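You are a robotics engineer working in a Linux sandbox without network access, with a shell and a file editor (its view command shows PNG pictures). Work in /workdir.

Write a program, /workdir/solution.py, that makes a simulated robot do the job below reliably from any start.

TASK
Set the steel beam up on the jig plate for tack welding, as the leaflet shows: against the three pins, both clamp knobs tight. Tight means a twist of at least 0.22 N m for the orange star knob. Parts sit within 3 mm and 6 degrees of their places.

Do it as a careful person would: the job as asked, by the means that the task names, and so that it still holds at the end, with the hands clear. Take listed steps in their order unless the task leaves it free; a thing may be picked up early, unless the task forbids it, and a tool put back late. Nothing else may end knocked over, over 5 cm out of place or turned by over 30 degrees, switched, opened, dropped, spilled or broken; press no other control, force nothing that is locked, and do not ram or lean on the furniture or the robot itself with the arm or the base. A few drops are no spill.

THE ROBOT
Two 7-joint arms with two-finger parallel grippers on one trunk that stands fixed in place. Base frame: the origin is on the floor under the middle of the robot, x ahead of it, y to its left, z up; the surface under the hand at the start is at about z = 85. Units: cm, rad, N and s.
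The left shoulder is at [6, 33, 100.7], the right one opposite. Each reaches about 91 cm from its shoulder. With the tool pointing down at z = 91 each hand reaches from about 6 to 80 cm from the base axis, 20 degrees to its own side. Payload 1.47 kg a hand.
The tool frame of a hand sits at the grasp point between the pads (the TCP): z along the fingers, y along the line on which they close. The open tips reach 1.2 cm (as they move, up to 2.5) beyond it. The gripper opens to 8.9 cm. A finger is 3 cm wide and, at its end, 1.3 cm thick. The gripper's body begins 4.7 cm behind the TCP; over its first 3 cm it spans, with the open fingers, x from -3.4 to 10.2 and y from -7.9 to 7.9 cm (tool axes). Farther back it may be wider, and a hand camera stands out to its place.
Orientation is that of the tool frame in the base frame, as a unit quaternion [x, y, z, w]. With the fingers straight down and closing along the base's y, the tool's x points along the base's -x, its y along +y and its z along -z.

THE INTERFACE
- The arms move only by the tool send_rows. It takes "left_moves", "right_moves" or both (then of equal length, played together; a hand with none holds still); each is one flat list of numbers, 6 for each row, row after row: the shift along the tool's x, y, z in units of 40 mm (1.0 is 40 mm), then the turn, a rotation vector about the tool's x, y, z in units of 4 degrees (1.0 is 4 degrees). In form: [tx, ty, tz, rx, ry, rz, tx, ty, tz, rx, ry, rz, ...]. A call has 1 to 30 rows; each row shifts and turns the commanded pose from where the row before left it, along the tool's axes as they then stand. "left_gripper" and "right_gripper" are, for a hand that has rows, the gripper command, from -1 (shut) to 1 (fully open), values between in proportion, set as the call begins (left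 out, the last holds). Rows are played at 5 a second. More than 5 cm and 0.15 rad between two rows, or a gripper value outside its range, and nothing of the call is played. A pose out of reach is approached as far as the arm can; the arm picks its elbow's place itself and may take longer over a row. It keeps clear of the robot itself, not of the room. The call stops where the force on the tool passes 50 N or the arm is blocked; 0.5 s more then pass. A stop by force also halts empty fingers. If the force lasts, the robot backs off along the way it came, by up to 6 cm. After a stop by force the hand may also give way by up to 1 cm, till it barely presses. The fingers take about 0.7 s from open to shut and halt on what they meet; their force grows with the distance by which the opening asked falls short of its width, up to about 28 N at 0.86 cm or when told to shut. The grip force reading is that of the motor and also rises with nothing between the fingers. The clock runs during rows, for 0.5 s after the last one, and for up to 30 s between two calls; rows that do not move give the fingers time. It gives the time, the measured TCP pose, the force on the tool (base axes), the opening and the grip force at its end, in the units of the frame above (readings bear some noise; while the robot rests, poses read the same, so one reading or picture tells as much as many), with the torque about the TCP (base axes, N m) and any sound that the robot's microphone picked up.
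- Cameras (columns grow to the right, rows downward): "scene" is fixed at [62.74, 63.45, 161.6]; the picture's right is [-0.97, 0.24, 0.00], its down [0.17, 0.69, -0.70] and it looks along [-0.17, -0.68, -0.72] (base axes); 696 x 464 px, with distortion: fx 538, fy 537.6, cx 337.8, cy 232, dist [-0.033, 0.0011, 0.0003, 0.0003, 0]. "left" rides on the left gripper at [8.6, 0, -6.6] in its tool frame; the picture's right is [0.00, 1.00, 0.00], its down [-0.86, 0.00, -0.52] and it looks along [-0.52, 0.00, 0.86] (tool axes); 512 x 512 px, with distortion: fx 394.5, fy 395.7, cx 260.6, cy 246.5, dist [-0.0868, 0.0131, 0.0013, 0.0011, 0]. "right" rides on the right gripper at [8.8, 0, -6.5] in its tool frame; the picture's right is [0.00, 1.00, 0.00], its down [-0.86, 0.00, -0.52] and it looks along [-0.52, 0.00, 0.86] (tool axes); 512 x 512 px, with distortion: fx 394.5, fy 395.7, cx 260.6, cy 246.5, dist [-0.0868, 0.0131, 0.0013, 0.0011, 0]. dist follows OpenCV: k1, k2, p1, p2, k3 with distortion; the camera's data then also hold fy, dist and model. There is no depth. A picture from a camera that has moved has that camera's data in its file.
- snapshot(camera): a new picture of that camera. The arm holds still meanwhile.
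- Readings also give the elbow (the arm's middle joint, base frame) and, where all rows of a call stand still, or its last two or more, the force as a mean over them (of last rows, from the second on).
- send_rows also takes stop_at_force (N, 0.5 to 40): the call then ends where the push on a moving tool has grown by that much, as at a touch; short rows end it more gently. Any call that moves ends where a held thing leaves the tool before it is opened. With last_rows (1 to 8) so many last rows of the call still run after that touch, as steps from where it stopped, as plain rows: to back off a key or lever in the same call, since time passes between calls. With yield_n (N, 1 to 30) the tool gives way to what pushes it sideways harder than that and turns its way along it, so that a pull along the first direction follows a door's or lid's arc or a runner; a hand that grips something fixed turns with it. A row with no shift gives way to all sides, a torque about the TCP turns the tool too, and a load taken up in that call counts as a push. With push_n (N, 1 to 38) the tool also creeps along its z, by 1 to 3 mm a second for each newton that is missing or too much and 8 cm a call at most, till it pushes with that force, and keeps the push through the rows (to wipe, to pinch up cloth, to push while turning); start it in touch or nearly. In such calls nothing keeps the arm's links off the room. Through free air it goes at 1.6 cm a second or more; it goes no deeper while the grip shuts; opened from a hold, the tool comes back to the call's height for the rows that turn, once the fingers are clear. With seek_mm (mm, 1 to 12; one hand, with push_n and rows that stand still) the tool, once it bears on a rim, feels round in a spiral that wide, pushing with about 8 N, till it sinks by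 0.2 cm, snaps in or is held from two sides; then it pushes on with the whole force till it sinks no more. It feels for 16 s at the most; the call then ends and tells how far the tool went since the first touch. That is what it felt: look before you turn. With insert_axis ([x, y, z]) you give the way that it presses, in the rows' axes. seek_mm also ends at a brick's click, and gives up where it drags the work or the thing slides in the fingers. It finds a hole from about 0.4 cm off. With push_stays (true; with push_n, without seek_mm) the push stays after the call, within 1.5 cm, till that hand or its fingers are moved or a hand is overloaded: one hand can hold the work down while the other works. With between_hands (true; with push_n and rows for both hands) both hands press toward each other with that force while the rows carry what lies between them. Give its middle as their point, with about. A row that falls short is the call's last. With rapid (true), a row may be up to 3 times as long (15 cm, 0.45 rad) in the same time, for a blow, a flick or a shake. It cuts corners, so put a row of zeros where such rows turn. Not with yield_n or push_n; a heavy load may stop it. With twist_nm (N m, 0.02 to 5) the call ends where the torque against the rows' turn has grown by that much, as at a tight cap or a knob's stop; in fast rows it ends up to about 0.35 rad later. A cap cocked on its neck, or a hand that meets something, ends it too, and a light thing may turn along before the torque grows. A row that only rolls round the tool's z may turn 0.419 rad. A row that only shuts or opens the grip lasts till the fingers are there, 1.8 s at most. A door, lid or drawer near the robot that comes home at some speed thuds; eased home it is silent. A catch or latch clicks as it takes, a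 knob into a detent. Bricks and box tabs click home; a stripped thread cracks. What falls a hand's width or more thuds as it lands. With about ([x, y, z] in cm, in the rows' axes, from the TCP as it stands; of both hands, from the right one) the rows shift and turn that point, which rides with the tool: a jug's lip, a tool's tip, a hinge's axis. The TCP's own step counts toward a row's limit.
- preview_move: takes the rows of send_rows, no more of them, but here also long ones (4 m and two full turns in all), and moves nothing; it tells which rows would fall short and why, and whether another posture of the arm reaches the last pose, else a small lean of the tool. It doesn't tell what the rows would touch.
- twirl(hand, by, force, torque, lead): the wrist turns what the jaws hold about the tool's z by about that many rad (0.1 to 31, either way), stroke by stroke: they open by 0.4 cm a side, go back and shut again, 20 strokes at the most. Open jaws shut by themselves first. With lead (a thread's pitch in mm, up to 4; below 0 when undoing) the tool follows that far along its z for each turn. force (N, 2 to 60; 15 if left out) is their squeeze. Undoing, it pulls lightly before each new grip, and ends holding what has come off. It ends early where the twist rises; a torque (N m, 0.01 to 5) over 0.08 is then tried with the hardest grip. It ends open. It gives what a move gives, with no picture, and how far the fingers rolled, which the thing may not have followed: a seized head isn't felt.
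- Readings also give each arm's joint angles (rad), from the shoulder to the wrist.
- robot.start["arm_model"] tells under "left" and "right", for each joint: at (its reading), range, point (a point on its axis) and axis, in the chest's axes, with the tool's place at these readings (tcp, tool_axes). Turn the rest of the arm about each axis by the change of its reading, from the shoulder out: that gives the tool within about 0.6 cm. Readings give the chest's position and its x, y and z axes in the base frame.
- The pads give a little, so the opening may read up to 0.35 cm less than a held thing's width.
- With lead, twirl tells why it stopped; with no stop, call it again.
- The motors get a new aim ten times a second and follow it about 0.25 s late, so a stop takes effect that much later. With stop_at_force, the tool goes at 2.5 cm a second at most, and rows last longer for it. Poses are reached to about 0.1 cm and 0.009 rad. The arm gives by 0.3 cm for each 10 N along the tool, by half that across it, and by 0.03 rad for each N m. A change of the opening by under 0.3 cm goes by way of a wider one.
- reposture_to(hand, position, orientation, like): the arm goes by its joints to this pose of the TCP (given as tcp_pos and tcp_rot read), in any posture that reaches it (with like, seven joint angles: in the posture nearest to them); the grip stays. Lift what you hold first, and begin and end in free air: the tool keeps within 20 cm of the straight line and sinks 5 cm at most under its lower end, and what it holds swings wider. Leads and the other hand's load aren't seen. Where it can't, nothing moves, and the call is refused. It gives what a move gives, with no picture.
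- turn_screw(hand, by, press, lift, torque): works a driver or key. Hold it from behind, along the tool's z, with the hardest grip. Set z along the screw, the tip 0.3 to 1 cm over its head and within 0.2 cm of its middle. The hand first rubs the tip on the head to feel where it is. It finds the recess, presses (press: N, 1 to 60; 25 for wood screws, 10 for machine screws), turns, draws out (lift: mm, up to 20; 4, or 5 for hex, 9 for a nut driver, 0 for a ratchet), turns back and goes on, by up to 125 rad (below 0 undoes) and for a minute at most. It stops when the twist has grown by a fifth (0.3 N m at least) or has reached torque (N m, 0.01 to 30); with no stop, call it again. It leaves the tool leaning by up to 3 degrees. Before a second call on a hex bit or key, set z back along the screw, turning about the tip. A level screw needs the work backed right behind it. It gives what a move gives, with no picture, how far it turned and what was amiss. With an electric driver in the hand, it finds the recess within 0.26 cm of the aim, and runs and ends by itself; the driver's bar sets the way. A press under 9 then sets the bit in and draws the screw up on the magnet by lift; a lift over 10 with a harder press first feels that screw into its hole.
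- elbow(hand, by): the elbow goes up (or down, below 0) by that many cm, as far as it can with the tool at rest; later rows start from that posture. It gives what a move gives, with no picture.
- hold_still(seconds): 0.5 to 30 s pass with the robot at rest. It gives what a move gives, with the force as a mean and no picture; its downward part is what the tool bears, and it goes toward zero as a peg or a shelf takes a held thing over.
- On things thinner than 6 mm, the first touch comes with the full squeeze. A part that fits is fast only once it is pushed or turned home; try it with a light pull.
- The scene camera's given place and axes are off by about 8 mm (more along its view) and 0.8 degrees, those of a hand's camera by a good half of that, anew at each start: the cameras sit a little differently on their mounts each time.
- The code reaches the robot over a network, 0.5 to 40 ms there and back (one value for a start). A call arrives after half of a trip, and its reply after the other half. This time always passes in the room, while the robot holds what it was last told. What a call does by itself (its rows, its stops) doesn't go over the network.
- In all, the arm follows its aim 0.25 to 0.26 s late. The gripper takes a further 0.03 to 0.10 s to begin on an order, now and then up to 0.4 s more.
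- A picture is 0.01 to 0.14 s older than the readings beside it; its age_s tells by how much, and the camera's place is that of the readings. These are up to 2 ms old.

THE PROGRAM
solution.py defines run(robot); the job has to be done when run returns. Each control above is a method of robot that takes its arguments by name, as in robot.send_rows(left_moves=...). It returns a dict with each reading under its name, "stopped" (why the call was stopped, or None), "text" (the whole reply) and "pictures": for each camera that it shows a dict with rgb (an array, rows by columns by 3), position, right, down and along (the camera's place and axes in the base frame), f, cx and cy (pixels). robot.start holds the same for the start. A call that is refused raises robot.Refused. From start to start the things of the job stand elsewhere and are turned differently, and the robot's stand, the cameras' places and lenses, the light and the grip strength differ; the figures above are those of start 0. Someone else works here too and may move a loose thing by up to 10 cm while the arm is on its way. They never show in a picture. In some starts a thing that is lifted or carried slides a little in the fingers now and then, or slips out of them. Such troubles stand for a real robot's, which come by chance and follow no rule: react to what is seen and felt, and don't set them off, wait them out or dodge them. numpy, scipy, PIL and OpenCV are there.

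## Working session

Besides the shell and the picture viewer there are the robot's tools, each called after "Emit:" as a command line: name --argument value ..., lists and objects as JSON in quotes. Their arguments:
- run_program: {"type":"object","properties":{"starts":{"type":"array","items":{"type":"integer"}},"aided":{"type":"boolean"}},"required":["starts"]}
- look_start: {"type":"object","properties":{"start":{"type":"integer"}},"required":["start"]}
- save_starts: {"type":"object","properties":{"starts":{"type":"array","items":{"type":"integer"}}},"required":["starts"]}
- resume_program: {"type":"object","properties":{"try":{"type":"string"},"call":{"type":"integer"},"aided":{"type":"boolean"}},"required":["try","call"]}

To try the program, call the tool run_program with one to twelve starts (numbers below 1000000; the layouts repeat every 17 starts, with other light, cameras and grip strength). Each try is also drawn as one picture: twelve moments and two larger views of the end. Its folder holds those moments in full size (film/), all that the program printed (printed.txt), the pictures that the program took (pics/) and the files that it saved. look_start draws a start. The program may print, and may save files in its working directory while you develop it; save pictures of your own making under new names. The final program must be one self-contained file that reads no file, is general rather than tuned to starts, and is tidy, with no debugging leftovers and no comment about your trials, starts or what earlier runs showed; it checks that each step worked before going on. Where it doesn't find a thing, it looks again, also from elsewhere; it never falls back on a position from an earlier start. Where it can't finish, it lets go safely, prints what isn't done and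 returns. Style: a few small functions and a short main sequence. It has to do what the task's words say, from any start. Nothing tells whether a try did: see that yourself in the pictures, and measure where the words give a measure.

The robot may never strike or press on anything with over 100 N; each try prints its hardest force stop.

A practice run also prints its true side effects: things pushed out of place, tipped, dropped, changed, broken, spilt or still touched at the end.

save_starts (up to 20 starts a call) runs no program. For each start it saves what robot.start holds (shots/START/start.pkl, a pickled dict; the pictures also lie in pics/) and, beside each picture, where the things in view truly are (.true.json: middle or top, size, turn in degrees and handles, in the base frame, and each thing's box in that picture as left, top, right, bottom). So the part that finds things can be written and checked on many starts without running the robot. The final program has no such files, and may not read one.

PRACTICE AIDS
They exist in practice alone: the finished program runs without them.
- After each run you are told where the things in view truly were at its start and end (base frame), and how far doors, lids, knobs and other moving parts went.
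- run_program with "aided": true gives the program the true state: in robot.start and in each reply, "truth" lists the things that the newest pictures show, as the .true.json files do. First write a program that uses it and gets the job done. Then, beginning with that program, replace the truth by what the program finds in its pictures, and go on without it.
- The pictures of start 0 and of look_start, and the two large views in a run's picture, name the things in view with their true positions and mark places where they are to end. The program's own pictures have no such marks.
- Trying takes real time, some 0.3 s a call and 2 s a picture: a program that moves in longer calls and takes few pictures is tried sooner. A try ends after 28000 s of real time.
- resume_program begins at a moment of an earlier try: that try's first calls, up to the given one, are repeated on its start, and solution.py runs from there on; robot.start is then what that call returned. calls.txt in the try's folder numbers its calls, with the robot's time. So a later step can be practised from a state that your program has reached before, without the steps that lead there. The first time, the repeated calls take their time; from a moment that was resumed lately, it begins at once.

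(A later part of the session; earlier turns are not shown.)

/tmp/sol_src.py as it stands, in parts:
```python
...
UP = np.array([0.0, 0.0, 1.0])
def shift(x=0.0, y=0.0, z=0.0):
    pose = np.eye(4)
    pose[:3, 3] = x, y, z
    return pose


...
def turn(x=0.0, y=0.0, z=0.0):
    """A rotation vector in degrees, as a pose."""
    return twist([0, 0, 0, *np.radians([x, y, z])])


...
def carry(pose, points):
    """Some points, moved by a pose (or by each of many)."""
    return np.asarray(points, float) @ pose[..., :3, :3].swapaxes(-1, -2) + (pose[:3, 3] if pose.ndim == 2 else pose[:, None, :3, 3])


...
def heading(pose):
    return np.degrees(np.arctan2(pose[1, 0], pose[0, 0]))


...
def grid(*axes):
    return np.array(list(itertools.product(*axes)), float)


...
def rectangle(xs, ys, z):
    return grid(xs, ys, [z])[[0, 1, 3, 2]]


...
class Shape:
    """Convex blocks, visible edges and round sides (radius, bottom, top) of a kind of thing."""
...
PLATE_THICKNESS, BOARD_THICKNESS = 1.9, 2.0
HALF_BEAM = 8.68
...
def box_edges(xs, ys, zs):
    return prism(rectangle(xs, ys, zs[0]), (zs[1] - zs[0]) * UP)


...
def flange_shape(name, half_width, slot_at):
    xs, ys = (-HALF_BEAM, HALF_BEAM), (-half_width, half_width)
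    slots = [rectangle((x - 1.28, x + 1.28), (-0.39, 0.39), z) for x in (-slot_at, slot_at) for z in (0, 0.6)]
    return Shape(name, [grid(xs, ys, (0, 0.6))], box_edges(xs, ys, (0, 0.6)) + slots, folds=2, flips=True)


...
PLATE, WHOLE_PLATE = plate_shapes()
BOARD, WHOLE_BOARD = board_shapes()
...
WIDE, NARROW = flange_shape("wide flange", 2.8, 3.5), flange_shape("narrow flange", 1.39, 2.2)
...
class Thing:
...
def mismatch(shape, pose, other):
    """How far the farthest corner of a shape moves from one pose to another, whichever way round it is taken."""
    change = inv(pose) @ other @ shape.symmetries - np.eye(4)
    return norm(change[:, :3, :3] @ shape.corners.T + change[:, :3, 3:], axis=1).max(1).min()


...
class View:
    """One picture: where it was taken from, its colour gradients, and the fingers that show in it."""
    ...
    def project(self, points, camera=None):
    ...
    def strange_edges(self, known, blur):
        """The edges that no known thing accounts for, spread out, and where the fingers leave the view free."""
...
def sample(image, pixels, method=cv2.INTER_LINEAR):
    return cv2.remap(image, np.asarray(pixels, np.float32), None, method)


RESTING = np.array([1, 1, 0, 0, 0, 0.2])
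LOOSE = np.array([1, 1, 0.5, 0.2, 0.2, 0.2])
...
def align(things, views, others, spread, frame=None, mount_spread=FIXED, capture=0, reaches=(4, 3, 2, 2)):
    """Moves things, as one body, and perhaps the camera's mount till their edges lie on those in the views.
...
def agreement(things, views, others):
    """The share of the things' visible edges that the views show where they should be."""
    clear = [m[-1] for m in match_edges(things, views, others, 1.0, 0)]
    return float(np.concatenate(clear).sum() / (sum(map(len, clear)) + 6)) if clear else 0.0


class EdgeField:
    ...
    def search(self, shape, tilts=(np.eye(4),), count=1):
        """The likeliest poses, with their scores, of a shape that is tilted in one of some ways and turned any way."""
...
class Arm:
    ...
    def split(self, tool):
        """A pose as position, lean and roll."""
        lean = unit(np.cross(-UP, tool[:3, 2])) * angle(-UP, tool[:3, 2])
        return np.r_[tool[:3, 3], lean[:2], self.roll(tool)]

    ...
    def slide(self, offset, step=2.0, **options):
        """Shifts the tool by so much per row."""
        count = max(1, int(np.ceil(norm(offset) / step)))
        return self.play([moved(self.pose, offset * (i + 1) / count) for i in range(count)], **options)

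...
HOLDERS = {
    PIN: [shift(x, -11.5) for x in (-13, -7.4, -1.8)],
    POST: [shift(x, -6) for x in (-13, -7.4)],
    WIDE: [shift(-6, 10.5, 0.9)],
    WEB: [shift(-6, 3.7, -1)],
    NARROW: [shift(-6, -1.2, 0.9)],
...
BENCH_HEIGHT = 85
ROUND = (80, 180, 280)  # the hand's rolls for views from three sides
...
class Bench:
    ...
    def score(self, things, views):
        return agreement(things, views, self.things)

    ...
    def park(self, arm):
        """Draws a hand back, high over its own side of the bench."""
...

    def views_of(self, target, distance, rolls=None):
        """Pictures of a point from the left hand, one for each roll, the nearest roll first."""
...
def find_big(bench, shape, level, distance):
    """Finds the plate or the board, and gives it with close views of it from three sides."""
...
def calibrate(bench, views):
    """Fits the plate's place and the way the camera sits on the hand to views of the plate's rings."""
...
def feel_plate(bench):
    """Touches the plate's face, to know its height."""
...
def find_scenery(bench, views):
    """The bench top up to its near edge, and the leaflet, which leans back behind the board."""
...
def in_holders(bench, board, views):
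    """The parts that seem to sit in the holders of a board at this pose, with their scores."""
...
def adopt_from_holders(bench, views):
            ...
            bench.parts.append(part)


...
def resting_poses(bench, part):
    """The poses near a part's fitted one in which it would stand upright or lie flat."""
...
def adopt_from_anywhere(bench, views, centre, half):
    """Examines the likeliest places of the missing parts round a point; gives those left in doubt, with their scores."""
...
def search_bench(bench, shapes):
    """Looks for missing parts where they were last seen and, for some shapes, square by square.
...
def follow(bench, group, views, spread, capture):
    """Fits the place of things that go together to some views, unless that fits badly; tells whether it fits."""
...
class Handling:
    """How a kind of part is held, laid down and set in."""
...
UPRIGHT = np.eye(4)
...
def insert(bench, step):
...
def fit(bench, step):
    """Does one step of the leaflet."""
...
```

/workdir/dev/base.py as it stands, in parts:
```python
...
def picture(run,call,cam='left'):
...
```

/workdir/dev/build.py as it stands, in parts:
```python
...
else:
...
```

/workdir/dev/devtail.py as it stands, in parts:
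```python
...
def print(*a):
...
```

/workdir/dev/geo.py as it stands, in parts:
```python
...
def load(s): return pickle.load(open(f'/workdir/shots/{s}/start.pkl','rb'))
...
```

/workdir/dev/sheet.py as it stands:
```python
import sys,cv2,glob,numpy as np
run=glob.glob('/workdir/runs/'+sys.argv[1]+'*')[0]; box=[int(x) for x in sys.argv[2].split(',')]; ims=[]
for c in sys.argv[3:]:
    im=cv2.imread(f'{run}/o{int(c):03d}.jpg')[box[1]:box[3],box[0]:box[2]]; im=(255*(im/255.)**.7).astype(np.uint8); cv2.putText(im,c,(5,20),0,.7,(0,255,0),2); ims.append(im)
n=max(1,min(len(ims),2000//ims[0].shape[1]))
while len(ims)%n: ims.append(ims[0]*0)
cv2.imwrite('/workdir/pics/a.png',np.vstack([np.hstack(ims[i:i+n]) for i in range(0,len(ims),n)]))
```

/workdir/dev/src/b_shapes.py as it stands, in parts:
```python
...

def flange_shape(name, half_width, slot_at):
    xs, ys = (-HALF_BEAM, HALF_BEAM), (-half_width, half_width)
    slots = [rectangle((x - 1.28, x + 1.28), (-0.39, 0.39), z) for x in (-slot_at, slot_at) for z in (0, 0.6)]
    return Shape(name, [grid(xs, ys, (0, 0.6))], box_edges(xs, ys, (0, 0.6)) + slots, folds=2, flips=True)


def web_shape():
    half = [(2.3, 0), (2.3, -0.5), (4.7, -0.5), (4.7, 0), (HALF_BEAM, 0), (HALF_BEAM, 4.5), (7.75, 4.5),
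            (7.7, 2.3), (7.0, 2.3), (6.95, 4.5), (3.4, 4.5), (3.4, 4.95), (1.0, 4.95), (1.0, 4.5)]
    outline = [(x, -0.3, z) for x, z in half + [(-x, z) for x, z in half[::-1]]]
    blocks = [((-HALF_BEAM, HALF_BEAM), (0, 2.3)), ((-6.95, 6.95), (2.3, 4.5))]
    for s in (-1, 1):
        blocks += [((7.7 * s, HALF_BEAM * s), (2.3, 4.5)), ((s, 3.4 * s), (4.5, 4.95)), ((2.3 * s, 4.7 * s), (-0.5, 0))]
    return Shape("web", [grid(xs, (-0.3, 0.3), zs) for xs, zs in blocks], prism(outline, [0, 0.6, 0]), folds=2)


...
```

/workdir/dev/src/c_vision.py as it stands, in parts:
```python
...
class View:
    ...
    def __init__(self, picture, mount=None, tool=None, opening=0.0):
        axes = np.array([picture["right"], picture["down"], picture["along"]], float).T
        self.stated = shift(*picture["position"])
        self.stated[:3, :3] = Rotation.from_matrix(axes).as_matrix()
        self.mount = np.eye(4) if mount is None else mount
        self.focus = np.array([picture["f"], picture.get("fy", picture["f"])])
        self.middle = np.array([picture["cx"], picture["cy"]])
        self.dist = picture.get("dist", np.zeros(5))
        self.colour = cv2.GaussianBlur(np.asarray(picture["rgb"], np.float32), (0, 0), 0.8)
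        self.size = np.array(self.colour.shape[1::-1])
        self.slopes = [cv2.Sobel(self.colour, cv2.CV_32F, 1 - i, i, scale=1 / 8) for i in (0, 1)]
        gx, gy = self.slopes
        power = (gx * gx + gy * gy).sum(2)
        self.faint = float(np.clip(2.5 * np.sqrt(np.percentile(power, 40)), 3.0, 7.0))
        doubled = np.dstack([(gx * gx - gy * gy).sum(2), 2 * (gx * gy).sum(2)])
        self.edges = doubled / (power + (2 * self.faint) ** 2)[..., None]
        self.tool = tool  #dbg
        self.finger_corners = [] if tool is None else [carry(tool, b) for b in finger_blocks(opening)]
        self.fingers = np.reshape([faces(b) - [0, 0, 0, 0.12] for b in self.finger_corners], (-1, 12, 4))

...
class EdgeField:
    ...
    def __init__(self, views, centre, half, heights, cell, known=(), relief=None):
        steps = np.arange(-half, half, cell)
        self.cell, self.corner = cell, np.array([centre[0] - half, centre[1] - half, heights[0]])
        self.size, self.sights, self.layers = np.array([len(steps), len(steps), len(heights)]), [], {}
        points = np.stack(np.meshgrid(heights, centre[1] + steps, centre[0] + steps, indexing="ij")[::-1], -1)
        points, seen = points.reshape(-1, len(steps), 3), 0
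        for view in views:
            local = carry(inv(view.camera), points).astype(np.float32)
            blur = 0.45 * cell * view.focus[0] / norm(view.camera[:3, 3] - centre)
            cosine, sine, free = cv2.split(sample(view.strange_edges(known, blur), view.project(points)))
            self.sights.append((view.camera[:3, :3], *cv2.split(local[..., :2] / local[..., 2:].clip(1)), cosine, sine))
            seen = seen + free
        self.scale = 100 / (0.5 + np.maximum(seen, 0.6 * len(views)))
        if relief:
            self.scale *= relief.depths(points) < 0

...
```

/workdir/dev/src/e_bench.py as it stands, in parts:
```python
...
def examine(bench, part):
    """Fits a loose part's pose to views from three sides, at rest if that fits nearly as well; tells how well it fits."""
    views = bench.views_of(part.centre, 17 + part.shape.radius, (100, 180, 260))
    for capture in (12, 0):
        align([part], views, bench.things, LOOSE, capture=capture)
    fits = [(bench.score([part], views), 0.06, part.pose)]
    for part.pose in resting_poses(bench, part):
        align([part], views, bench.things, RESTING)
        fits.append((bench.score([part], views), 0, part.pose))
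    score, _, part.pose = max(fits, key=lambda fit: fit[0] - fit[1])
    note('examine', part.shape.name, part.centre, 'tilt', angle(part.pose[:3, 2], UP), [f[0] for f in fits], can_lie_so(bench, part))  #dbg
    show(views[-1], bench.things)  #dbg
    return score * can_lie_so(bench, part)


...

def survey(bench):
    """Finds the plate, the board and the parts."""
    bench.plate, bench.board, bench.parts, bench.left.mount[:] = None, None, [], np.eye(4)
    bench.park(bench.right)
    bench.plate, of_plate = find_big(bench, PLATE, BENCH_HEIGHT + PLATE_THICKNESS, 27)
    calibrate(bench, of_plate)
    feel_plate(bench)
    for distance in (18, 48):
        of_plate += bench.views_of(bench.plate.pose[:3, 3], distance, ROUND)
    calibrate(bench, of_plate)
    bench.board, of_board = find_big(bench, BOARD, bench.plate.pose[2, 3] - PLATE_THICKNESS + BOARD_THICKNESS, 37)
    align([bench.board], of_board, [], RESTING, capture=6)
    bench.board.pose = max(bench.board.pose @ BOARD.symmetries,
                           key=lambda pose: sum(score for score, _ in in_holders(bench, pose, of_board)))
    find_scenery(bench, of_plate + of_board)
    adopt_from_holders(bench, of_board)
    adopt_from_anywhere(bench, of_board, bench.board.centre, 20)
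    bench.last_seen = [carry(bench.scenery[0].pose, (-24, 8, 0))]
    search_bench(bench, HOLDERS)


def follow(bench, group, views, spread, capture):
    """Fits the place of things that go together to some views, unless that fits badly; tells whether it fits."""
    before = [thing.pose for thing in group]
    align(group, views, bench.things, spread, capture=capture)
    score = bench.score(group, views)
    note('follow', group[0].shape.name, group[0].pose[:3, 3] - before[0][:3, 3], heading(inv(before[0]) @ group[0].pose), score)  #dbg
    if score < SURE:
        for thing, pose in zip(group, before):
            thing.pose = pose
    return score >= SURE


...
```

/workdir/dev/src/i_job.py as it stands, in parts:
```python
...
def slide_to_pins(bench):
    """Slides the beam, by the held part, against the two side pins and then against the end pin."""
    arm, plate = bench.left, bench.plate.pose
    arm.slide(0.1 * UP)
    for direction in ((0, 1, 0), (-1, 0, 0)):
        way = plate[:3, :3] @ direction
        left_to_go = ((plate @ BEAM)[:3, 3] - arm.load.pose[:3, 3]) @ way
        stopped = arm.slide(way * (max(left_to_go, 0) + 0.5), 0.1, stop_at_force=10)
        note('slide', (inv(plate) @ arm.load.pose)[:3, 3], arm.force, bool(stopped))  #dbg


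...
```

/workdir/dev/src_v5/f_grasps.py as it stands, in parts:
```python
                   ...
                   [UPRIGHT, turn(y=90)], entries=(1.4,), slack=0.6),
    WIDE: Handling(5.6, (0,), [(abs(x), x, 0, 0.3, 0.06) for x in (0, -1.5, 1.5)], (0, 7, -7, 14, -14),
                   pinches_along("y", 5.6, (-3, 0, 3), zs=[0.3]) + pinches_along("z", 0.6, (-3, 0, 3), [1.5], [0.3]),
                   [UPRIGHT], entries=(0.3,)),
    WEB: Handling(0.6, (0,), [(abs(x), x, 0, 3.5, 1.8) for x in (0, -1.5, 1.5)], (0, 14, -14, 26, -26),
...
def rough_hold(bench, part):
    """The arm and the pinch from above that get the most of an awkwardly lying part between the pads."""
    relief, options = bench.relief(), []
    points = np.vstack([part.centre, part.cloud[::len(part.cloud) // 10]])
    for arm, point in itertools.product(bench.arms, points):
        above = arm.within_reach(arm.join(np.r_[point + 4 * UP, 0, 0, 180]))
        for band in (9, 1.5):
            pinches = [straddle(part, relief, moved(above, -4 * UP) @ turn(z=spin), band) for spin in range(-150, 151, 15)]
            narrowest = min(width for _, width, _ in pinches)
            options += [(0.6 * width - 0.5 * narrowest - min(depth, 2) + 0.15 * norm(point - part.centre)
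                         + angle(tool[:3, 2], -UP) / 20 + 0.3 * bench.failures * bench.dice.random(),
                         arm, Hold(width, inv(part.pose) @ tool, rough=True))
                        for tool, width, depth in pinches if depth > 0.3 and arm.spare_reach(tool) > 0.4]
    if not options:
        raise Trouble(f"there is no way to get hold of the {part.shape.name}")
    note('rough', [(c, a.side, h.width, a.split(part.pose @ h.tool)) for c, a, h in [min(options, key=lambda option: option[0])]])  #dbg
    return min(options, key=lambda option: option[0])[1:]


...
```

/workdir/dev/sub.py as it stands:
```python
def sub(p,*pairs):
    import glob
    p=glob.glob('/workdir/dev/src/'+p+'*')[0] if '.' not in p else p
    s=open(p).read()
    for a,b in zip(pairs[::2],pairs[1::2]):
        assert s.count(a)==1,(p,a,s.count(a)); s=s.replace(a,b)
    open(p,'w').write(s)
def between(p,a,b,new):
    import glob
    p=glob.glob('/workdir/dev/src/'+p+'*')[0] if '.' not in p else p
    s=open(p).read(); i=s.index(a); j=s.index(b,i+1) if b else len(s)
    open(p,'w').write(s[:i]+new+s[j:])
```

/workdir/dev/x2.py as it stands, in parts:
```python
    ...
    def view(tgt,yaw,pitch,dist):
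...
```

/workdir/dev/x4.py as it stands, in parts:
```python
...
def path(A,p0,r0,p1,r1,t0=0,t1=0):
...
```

```bash
cd /workdir/dev; ./lg 023_start71 '=== step 3' 'PRINT' 200 | head -14; ./lg 023_start76 '=== step 3' 'PRINT' 200 | sed -n '1,24p'; ./lg 023_start76 '^load \[-0.08  0.07  0.08' 'candidates' 200 | head -24;  ./lg 023_start72 '=== step 3' 'PRINT' 200 | head -14
```

```text
=== step 3 wide flange call 89 t 284.10 cpu 62.20
plan wide flange left 1.12 width 5.60 final [ 59.41  -4.92  90.1   -0.    -0.   260.5 ] NoneType
travel 13 94.27
#90 t295.6 n14 {'g': 0.52} p[61.0, -2.1, 94.24] F[0.0, -0.4, 0.5] T[-0.02, 0.02, -0.05] w6.81 e111 left hand out of reach, approached as far as the arm can: row 12 (row 12: joint 1 at its end (1 is at
travel 9 113.70
#91 t299.8 n10 {} p[44.3, 5.74, 113.73] F[-0.1, 0.3, -0.5] T[0.01, -0.04, -0.01] w6.81 e120 
#92 t304.0 reposture_to n0 {'hand': 'left', 'position': [44.3, 5.74, 113.73], 'like': [0.61, 0.2, 0.0, 1.6, 0.0, 1.4, 1.96], 'orientation': [0.94, 0.33, -0.00, -0.00]} p[44.34, 5.72, 113.72] F[-1.0, 0
travel 9 113.72
#93 t309.4 n10 {} p[59.29, -4.93, 93.6] F[0.8, 0.3, -0.8] T[0.02, 0.02, -0.01] w6.81 e120 
follow wide flange [-0.04 -0.05  0.  ] -0.06 0.52
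take wide flange [-0.04 -0.05  0.  ] 0.52
#95 t314.3 n7 {'stop_at_force': 8} p[59.42, -4.92, 90.19] F[0.0, 0.7, 0.2] T[0.02, 0.01, 0.02] w6.81 e119 
#96 t316.6 n1 {'g': -1.0} p[59.39, -4.95, 90.2] F[-1.1, 0.7, 0.6] T[-0.07, -0.05, -0.02] w5.57 e119 
gripped [ 0.07 -0.01 -0.09] 5.57 [-1.1  0.7  0.6] False
=== step 3 wide flange call 112 t 382.20 cpu 107.82
plan wide flange right 13.74 width 5.60  [ 68.66  -9.89  90.09   0.     0.   204.85] Handover
travel 18 114.69
#113 t406.5 n19 {} p[26.26, 47.09, 114.73] F[1.2, -0.5, -0.4] T[-0.03, 0.03, -0.02] w3.57 e123 stops so far: 1
travel 18 114.83
#114 t412.3 n19 {'right_gripper': 0.52} p[68.67, -9.8, 93.6] F[0.7, -0.3, -0.7] T[-0.01, 0.0, 0.04] w6.80 e118 stops so far: 1
#115 t415.3 n7 {'stop_at_force': 8} p[68.66, -9.91, 90.09] F[0.2, 0.2, 0.4] T[-0.02, -0.01, 0.0] w6.80 e118 stops so far: 1
#116 t417.8 n1 {'right_gripper': -1.0} p[68.63, -9.86, 90.11] F[-0.9, -0.5, -0.9] T[0.14, -0.13, -0.04] w5.60 e118 stops so far: 1
gripped [-0.01  0.02  0.  ] 5.60 [-0.9 -0.5 -0.9] False
#117 t420.0 n4 {'stop_at_force': 25} p[68.76, -9.98, 92.09] F[-0.1, 0.6, -4.9] T[0.12, -0.09, 0.01] w5.60 e118 stops so far: 1
travel 15 112.71
#118 t425.5 n19 {} p[55.59, -6.73, 107.86] F[-0.6, 0.0, -4.6] T[-0.1, -0.08, 0.0] w5.60 e128 stops so far: 1
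handover [ 55.59  -6.73 107.86  94.53  -3.25 189.76] [ 52.28  -2.6  105.31 -85.36   2.93 175.97]
travel 18 114.73
#119 t432.2 n23 {'g': 0.52} p[52.58, 6.34, 105.98] F[0.6, 0.0, 0.4] T[-0.02, -0.04, 0.03] w6.76 e110 stops so far: 1
load [-0.18 -0.04 -0.46] [0.02 0.98 0.17] px 2.08 0.46 0.74 23.62
#121 t435.9 n4 {} p[52.45, 2.46, 105.8] F[-0.2, -0.2, -0.5] T[-0.02, 0.02, -0.01] w6.76 e109 stops so far: 1
#122 t439.5 n10 {'stop_at_force': 8} p[52.29, -2.55, 105.3] F[0.3, 0.2, 0.1] T[0.01, -0.01, -0.01] w6.76 e109 stops so far: 1
#123 t441.8 n1 {'g': -1.0} p[52.28, -2.54, 105.29] F[-0.5, 0.4, 0.7] T[-0.19, 0.04, -0.1] w5.51 e109 stops so far: 1
gripped [ 0.   -0.02 -0.05] 5.51 [-0.5  0.4  0.7] False
#124 t443.5 n1 {'right_gripper': 0.52} p[55.64, -6.68, 107.87] F[-0.4, 0.2, -0.3] T[-0.03, 0.0, -0.01] w6.76 e128 stops so far: 1
#125 t446.5 n8 {} p[55.27, -18.59, 106.88] F[0.8, -0.2, -0.1] T[0.02, 0.01, -0.02] w6.76 e127 stops so far: 1
travel 17 123.68
#126 t453.1 n24 {} p[25.98, -47.09, 114.79] F[0.7, 0.7, 0.1] T[-0.02, 0.0, -0.04] w6.76 e126 stops so far: 1
load [-0.08  0.07  0.08] [-0.05 -0.32  0.1 ] px 2.42 0.52 0.84 33.92
#179 t661.8 n1 {'stop_at_force': 7} p[73.53, 16.15, 90.23] F[-0.4, 0.1, -3.6] T[0.0, -0.04, 0.01] w5.59 e113 stops so far: 1
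#180 t663.4 n1 {'stop_at_force': 7} p[73.28, 16.24, 89.93] F[0.2, -0.2, -3.6] T[-0.02, -0.05, 0.02] w5.59 e114 stops so far: 1
#181 t665.1 n1 {'stop_at_force': 7} p[73.42, 16.22, 89.79] F[-0.8, 1.5, -1.6] T[-0.05, -0.09, 0.01] w5.00 e114 stops so far: 1
PRINT Trying again: the wide flange slipped from the fingers.
lay down [ -6.4  -11.29   2.03] [ 51.37   3.69  91.23  -0.38  -0.28 257.24]
travel 16 97.31
#182 t678.7 n21 {} p[73.42, 16.08, 90.33] F[0.0, 0.7, 1.2] T[0.0, -0.02, 0.02] w0.00 e114 stops so far: 1 | stopped in row 3 (left hand): the held thing left the tool; the commanded pose is now the me
#183 t680.4 n1 {'g': -0.73} p[73.4, 16.08, 90.15] F[0.5, 0.1, -0.4] T[0.02, 0.0, 0.02] w1.22 e114 stops so far: 1
#184 t682.1 n1 {'right_gripper': 1.0} p[26.07, -46.98, 114.68] F[-1.1, -0.7, -0.1] T[-0.01, 0.01, -0.01] w8.88 e126 stops so far: 1
travel 3 114.69
#185 t684.7 n4 {} p[26.02, -47.05, 114.68] F[0.0, 0.4, -0.1] T[0.02, -0.02, -0.03] w8.88 e126 stops so far: 1
travel 6 103.57
#186 t689.1 n8 {'g': 1.0} p[72.89, 23.38, 103.76] F[0.3, -0.7, -0.3] T[0.02, -0.04, 0.0] w8.89 e117 stops so far: 1
travel 21 103.76
#188 t697.3 n22 {'g': 1.0} p[71.4, 13.53, 103.38] F[0.2, 1.0, -0.4] T[-0.01, 0.02, 0.0] w8.89 e115 stops so far: 1
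relocate jig plate [71.49 18.53 86.89] -135.97 0.85
jig (( pin 0.81) ( pin 0.84) ( pin 0.89)) ()
verify heel post 1 0.84
verify heel post 1 0.78
verify web 1 0.79
verify narrow flange 1 0.71
verify gusset 0 0.00
verify gusset 0 0.00
=== step 3 wide flange call 161 t 582.90 cpu 131.45
plan wide flange right 12.24 width 5.60 final [ 62.88 -22.64  90.1   -0.    -0.   214.68] ndarray
travel 19 114.69
#162 t606.7 n20 {} p[25.9, 46.57, 114.69] F[0.1, 0.8, -0.2] T[-0.03, -0.03, 0.0] w3.57 e124 stops so far: 1
travel 15 114.83
#163 t611.7 n16 {'right_gripper': 0.52} p[62.99, -22.73, 93.48] F[-0.6, -0.8, 0.4] T[0.03, 0.02, 0.04] w6.76 e125 stops so far: 1
#164 t614.5 n7 {'stop_at_force': 8} p[62.9, -22.72, 90.12] F[0.0, -0.3, -0.2] T[0.04, -0.06, -0.02] w6.76 e125 stops so far: 1
#165 t616.9 n1 {'right_gripper': -1.0} p[62.89, -22.65, 90.15] F[-0.7, 0.4, 1.6] T[-0.14, 0.44, -0.08] w5.60 e125 stops so far: 1
gripped [-0.04  0.07 -0.02] 5.60 [-0.7  0.4  1.6] False
#166 t619.1 n4 {'stop_at_force': 25} p[62.85, -22.71, 92.04] F[0.1, -0.1, -4.0] T[-0.01, 0.0, -0.01] w5.60 e125 stops so far: 1
lay down [ -5.97 -12.05   0.  ] [ 46.88  -6.69  89.22  -0.    -0.   192.21]
travel 14 94.46
#167 t624.5 n18 {} p[54.75, -14.54, 94.86] F[-0.4, 1.8, 0.3] T[-0.11, 0.01, 0.01] w0.00 e128 stops so far: 1 | stopped in row 10 (right hand): the held thing left the tool; the commanded pose is now t
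PRINT Trying again: the wide flange slipped from the fingers.
```

```bash
cd /workdir/dev; ls ../runs/023_start76/o2[01]*.jpg ../runs/023_start76/o22*.jpg; python sheet.py 023_start76 0,0,1024,1024 $(ls ../runs/023_start76/o2[12]*.jpg | sed 's/.*o//; s/.jpg//' | head -3 | tail -2 | tr '\n' ' ')
```

```text
../runs/023_start76/o207.jpg
../runs/023_start76/o209.jpg
../runs/023_start76/o215.jpg
../runs/023_start76/o226.jpg
../runs/023_start76/o228.jpg
```

View /workdir/pics/a.png

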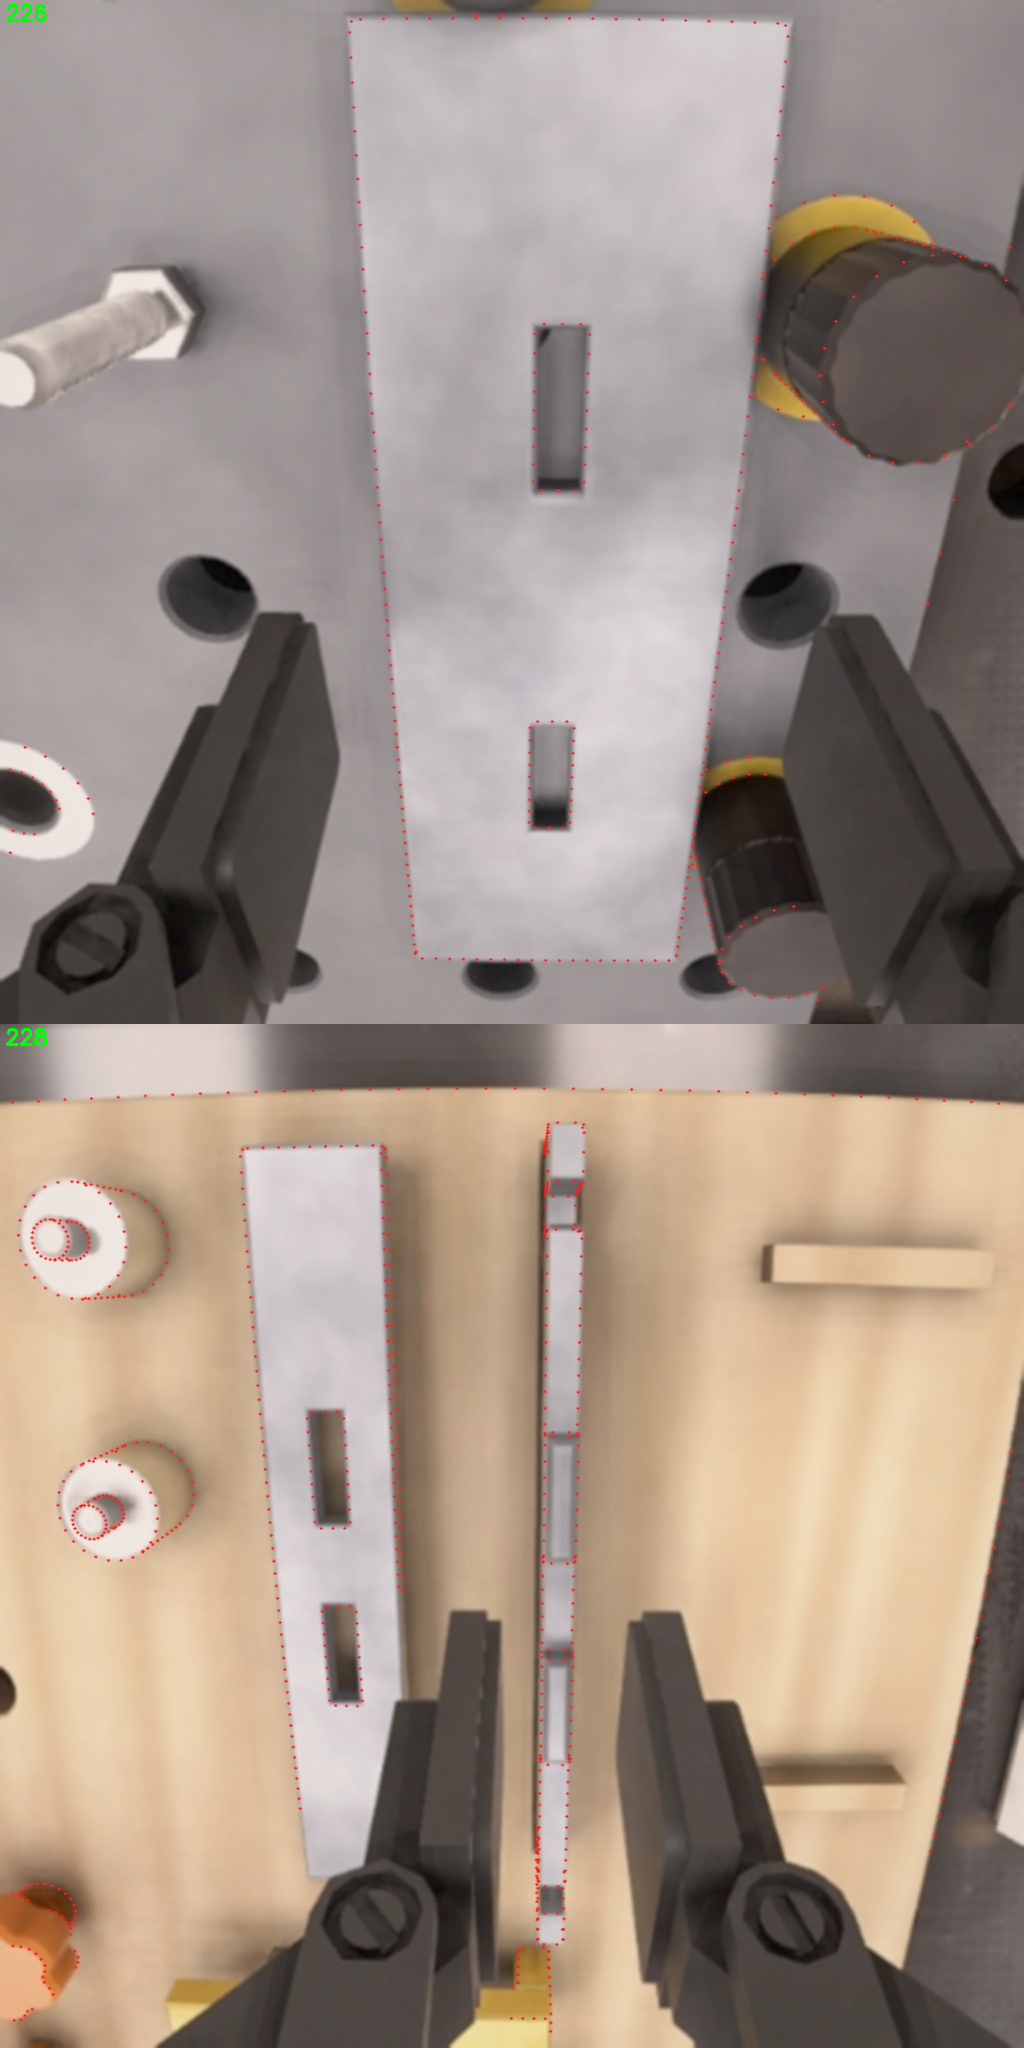

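```bash
cd /workdir/dev; cat > t42.py <<'EOF'
from base import *
import re
SH={s.name:s for s in (PLATE,BOARD,*HOLDERS)}
cases=[]
name=sys.argv[1]
for run in sorted(glob.glob('../runs/02[23]*')):
    if not os.path.exists(run+'/log.txt'): continue
    last=None; w=0
    for l in open(run+'/log.txt'):
        if ' snapshot ' in l: last=int(l.split()[0][1:])
        m=re.search(r' w(\d\.\d+) ',l)
        if m: w=float(m[1])
        if l.startswith('confirm '+name) and float(l.split()[-1])>.6 and os.path.exists(f'{run}/o{last:03d}.pkl'):
            d=pickle.load(open(f'{run}/o{last:03d}.pkl','rb')); th=[Thing(SH[n],p) for n,p,_ in d['things']]
            cases.append((View(picture(os.path.basename(run),last),d['mount'],d['tool'],w),th)); break
print(len(cases))
def shape(hw,sa,cw,cl,sw=.39,sl=1.28):
    xs,ys=(-HALF_BEAM+cl,HALF_BEAM-cl),(-hw+cw,hw-cw)
    slots=[rectangle((x-sl,x+sl),(-sw,sw),z) for x in (-sa,sa) for z in (0,.6)]
    return Shape('f',[grid(xs,ys,(0,.6))],box_edges(xs,ys,(0,.6))+slots,folds=2,flips=True)
hw,sa,z0=(2.8,3.5,0) if name.startswith('wide') else (1.39,2.2,5.1)
for cw,cl,sw,sl in ((0,0,.39,1.28),(.03,0,.39,1.28),(.05,0,.39,1.28),(.03,.04,.39,1.28),(.03,.08,.39,1.28),(.05,.08,.39,1.28),(.03,.08,.37,1.28),(.03,.08,.41,1.28),(.03,.08,.39,1.25),(.03,.08,.39,1.31),(.03,.12,.39,1.28)):
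    s=shape(hw,sa,cw,cl,sw,sl); zs=[];sc=[];sc0=[]
    for v,th in cases:
        t=Thing(s,th[-1].pose); align([t],[v],th[:-1],LOOSE*.4); off=inv(th[0].pose)@t.pose; zs.append(off[2,3]-z0); sc.append(agreement([t],[v],th[:-1]))
        t.pose=th[0].pose@shift(*off[:2,3],z0)@turn(z=heading(off)); align([t],[v],th[:-1],RESTING*.3); sc0.append(agreement([t],[v],th[:-1]))
    print(cw,cl,sw,sl,'z %.3f +- %.3f'%(np.mean(zs),np.std(zs)),'free %.3f rest %.3f'%(np.mean(sc),np.mean(sc0)))
EOF
export OMP_NUM_THREADS=1; python t42.py wide > /tmp/a & python t42.py narrow > /tmp/b; wait; cat /tmp/a /tmp/b
```

```text
19
0 0 0.39 1.28 z -0.162 +- 0.045 free 0.882 rest 0.708
0.03 0 0.39 1.28 z -0.088 +- 0.045 free 0.899 rest 0.798
0.05 0 0.39 1.28 z -0.038 +- 0.047 free 0.875 rest 0.831
0.03 0.04 0.39 1.28 z -0.071 +- 0.045 free 0.886 rest 0.794
0.03 0.08 0.39 1.28 z -0.057 +- 0.044 free 0.874 rest 0.767
0.05 0.08 0.39 1.28 z -0.006 +- 0.044 free 0.878 rest 0.807
0.03 0.08 0.37 1.28 z -0.057 +- 0.044 free 0.891 rest 0.774
0.03 0.08 0.41 1.28 z -0.059 +- 0.045 free 0.841 rest 0.733
0.03 0.08 0.39 1.25 z -0.056 +- 0.046 free 0.873 rest 0.756
0.03 0.08 0.39 1.31 z -0.061 +- 0.044 free 0.865 rest 0.758
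0.03 0.12 0.39 1.28 z -0.066 +- 0.051 free 0.840 rest 0.728
17
0 0 0.39 1.28 z -0.178 +- 0.059 free 0.875 rest 0.758
0.03 0 0.39 1.28 z -0.130 +- 0.080 free 0.894 rest 0.799
0.05 0 0.39 1.28 z -0.123 +- 0.053 free 0.852 rest 0.816
0.03 0.04 0.39 1.28 z -0.105 +- 0.074 free 0.892 rest 0.822
0.03 0.08 0.39 1.28 z -0.075 +- 0.061 free 0.888 rest 0.852
0.05 0.08 0.39 1.28 z -0.077 +- 0.042 free 0.883 rest 0.862
0.03 0.08 0.37 1.28 z -0.070 +- 0.068 free 0.890 rest 0.854
0.03 0.08 0.41 1.28 z -0.096 +- 0.047 free 0.873 rest 0.832
0.03 0.08 0.39 1.25 z -0.074 +- 0.062 free 0.890 rest 0.848
0.03 0.08 0.39 1.31 z -0.088 +- 0.077 free 0.877 rest 0.834
0.03 0.12 0.39 1.28 z -0.069 +- 0.059 free 0.871 rest 0.850
```

```bash
cd /workdir/dev; cat > /tmp/ed4.py <<'EOF'
import sys; sys.path.insert(0,'/workdir/dev')
from sub import *
between('b_','def flange_shape','def web_shape','''def flange_shape(name, half_width, slot_at):
    half = np.outer((HALF_BEAM, half_width), (-1, 1))
    slots = [rectangle((x - 1.28, x + 1.28), (-0.375, 0.375), z) for x in (-slot_at, slot_at) for z in (0, 0.6)]
    return Shape(name, [grid(*half, (0, 0.6))], box_edges(*half - 0.05 * np.sign(half), (0, 0.6)) + slots, folds=2, flips=True)


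''')
sub('f_','''    WIDE: Handling(5.6, (0,), [(abs(x), x, 0, 0.3, 0.06) for x in (0, -1.5, 1.5)], (0, 7, -7, 14, -14),
''','''    WIDE: Handling(5.6, (0,), [(abs(x) + cost, x, 0, 0.3, low) for x in (0, -1.5, 1.5) for cost, low in ((0, -0.45), (3, 0.06))],
                   (0, 7, -7, 14, -14),
''','''                   [UPRIGHT], entries=(0.3,)),''','''                   [UPRIGHT], entries=(0.85,), short=0.55),''',
'''0.15 * norm(point - part.centre)
''','''0.08 * norm(point - part.centre) ** 2
''')
sub('e_','''    fits = [(bench.score([part], views), 0.06, part.pose)]
    for part.pose in resting_poses(bench, part):
        align([part], views, bench.things, RESTING)
        fits.append((bench.score([part], views), 0, part.pose))
    score, _, part.pose = max(fits, key=lambda fit: fit[0] - fit[1])
''','''    free = part.pose
    fits = [(bench.score([part], views), 0, free)]
    for part.pose in resting_poses(bench, part):
        align([part], views, bench.things, RESTING)
        fits.append((bench.score([part], views), 0.14 if mismatch(part.shape, part.pose, free) < 0.3 else 0.06, part.pose))
    score, _, part.pose = max(fits, key=lambda fit: fit[0] + fit[1])
''')
sub('i_','    arm.slide(0.1 * UP)\n','    arm.slide((0.12 + 0.03 * max(arm.force[2] + 2, 0)) * UP)\n')
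between('e_','def survey(bench)','def follow(','''def find_plate(bench):
    """Finds the plate and calibrates the left hand's camera on it; gives the views of it."""
    bench.plate, views = find_big(bench, PLATE, BENCH_HEIGHT + PLATE_THICKNESS, 27)
    calibrate(bench, views)
    feel_plate(bench)
    for distance in (18, 48):
        views += bench.views_of(bench.plate.pose[:3, 3], distance, ROUND)
    calibrate(bench, views)
    return views


def find_board(bench, of_plate):
    """Finds the board, which way round it lies, and the scenery round it; gives the views of it."""
    bench.board, views = find_big(bench, BOARD, bench.plate.pose[2, 3] - PLATE_THICKNESS + BOARD_THICKNESS, 37)
    align([bench.board], views, [], RESTING, capture=6)
    bench.board.pose = max(bench.board.pose @ BOARD.symmetries,
                           key=lambda pose: sum(score for score, _ in in_holders(bench, pose, views)))
    find_scenery(bench, of_plate + views)
    return views


def survey(bench):
    """Finds the plate, the board and the parts."""
    bench.plate, bench.board, bench.parts, bench.left.mount[:] = None, None, [], np.eye(4)
    bench.park(bench.right)
    views = find_board(bench, find_plate(bench))
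    adopt_from_holders(bench, views)
    adopt_from_anywhere(bench, views, bench.board.centre, 20)
    bench.last_seen = [carry(bench.scenery[0].pose, (-24, 8, 0))]
    search_bench(bench, HOLDERS)


''')
sub('c_','''        self.colour = cv2.GaussianBlur(np.asarray(picture["rgb"], np.float32), (0, 0), 0.8)
        self.size = np.array(self.colour.shape[1::-1])
        self.slopes = [cv2.Sobel(self.colour, cv2.CV_32F, 1 - i, i, scale=1 / 8) for i in (0, 1)]
''','''        colour = cv2.GaussianBlur(np.asarray(picture["rgb"], np.float32), (0, 0), 0.8)
        self.colour = colour.astype(np.uint8)  #dbg
        self.size = np.array(colour.shape[1::-1])
        self.slopes = [cv2.Sobel(colour, cv2.CV_32F, 1 - i, i, scale=1 / 8) for i in (0, 1)]
''','''            cosine, sine, free = cv2.split(sample(view.strange_edges(known, blur), view.project(points)))
''','''            pixels = np.vstack([view.project(layer) for layer in np.split(points, len(heights))], dtype=np.float32)
            cosine, sine, free = cv2.split(sample(view.strange_edges(known, blur), pixels))
''')
EOF
python /tmp/ed4.py; export OMP_NUM_THREADS=1; python -c "import numpy, cv2; print(numpy.__version__, cv2.__version__, cv2.getNumThreads())"; (python t41.py 2>&1 | grep 'peak\|start\|Error\|Trace' | head -8) & timeout 500 python t10.py 2 4 8 5 2>&1 | cut -c1-260; wait
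```

```text
2.3.5 4.12.0 2
2 -5:5.0/9 -5:5.0/2 short 0.0 moved 7.6 16 gap 3.9 9s | pi:20 pi:7 pi:14 fl:14 we:14 gu:20 gu:7 po:0 po:0 st:0 st:0 kn:0x4 kn:0x4 fl:14 16s
4 5:5.0/2 -5:5.0/4 short 0.0 moved 7.2 -0 gap 4.8 9s | pi:20 pi:7 pi:14 fl:r0HO we:17 gu:26 gu:26 po:0 po:0 st:0 st:7 kn:0x4 kn:0x4 fl:14 23s
8 -5:5.0/11 5:5.0/0 short 0.0 moved 7.0 1 gap 2.1 9s | pi:20 pi:7 pi:14 fl:r0HO we:14 gu:20 gu:14 po:0 po:0 st:0 st:0 kn:0x4 kn:0x4 fl:7 21s
5 5:1.5/4 -5:1.5/19 5:1.5/5 5:1.5/4 -5:1.5/19 short 9.5 moved 2.6 -0 gap 1.6 21s | pi:7 pi:0 pi:20 fl:r15HO we:9 gu:38 gu:26 po:26 po:7 st:r7>(6,2)24 st:0 kn:20x1 kn:0x4 fl:7 24s
start 80
views                  peak +90 MB, kept +78 MB, rss 181 max 181, 2.3s
sightings              peak +26 MB, kept +0 MB, rss 215 max 226, 7.0s
calibrate              peak +14 MB, kept +0 MB, rss 222 max 226, 2.3s
board                  peak +0 MB, kept +0 MB, rss 222 max 226, 0.1s
scenery                peak +64 MB, kept +0 MB, rss 250 max 273, 1.6s
holders                peak +3 MB, kept +0 MB, rss 250 max 273, 2.5s
cand star knob         peak +205 MB, kept +0 MB, rss 243 max 421, 31.8s
```

```bash
cd /workdir/dev; python build.py dev patience=12 cap=5000; cat > mon.sh <<'EOF'
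#!/bin/bash
while true; do echo "$(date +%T) $(free -m | awk '/Mem/{print $7}') $(ps -eo rss,comm --sort=-rss | sed -n 2,9p | awk '{printf "%d:%s ",$1/1024,$2}')"; sleep 5; done > /tmp/mon.log
EOF
chmod +x mon.sh; nohup setsid ./mon.sh >/dev/null 2>&1 & sleep 1
```

```text
2097 lines
```

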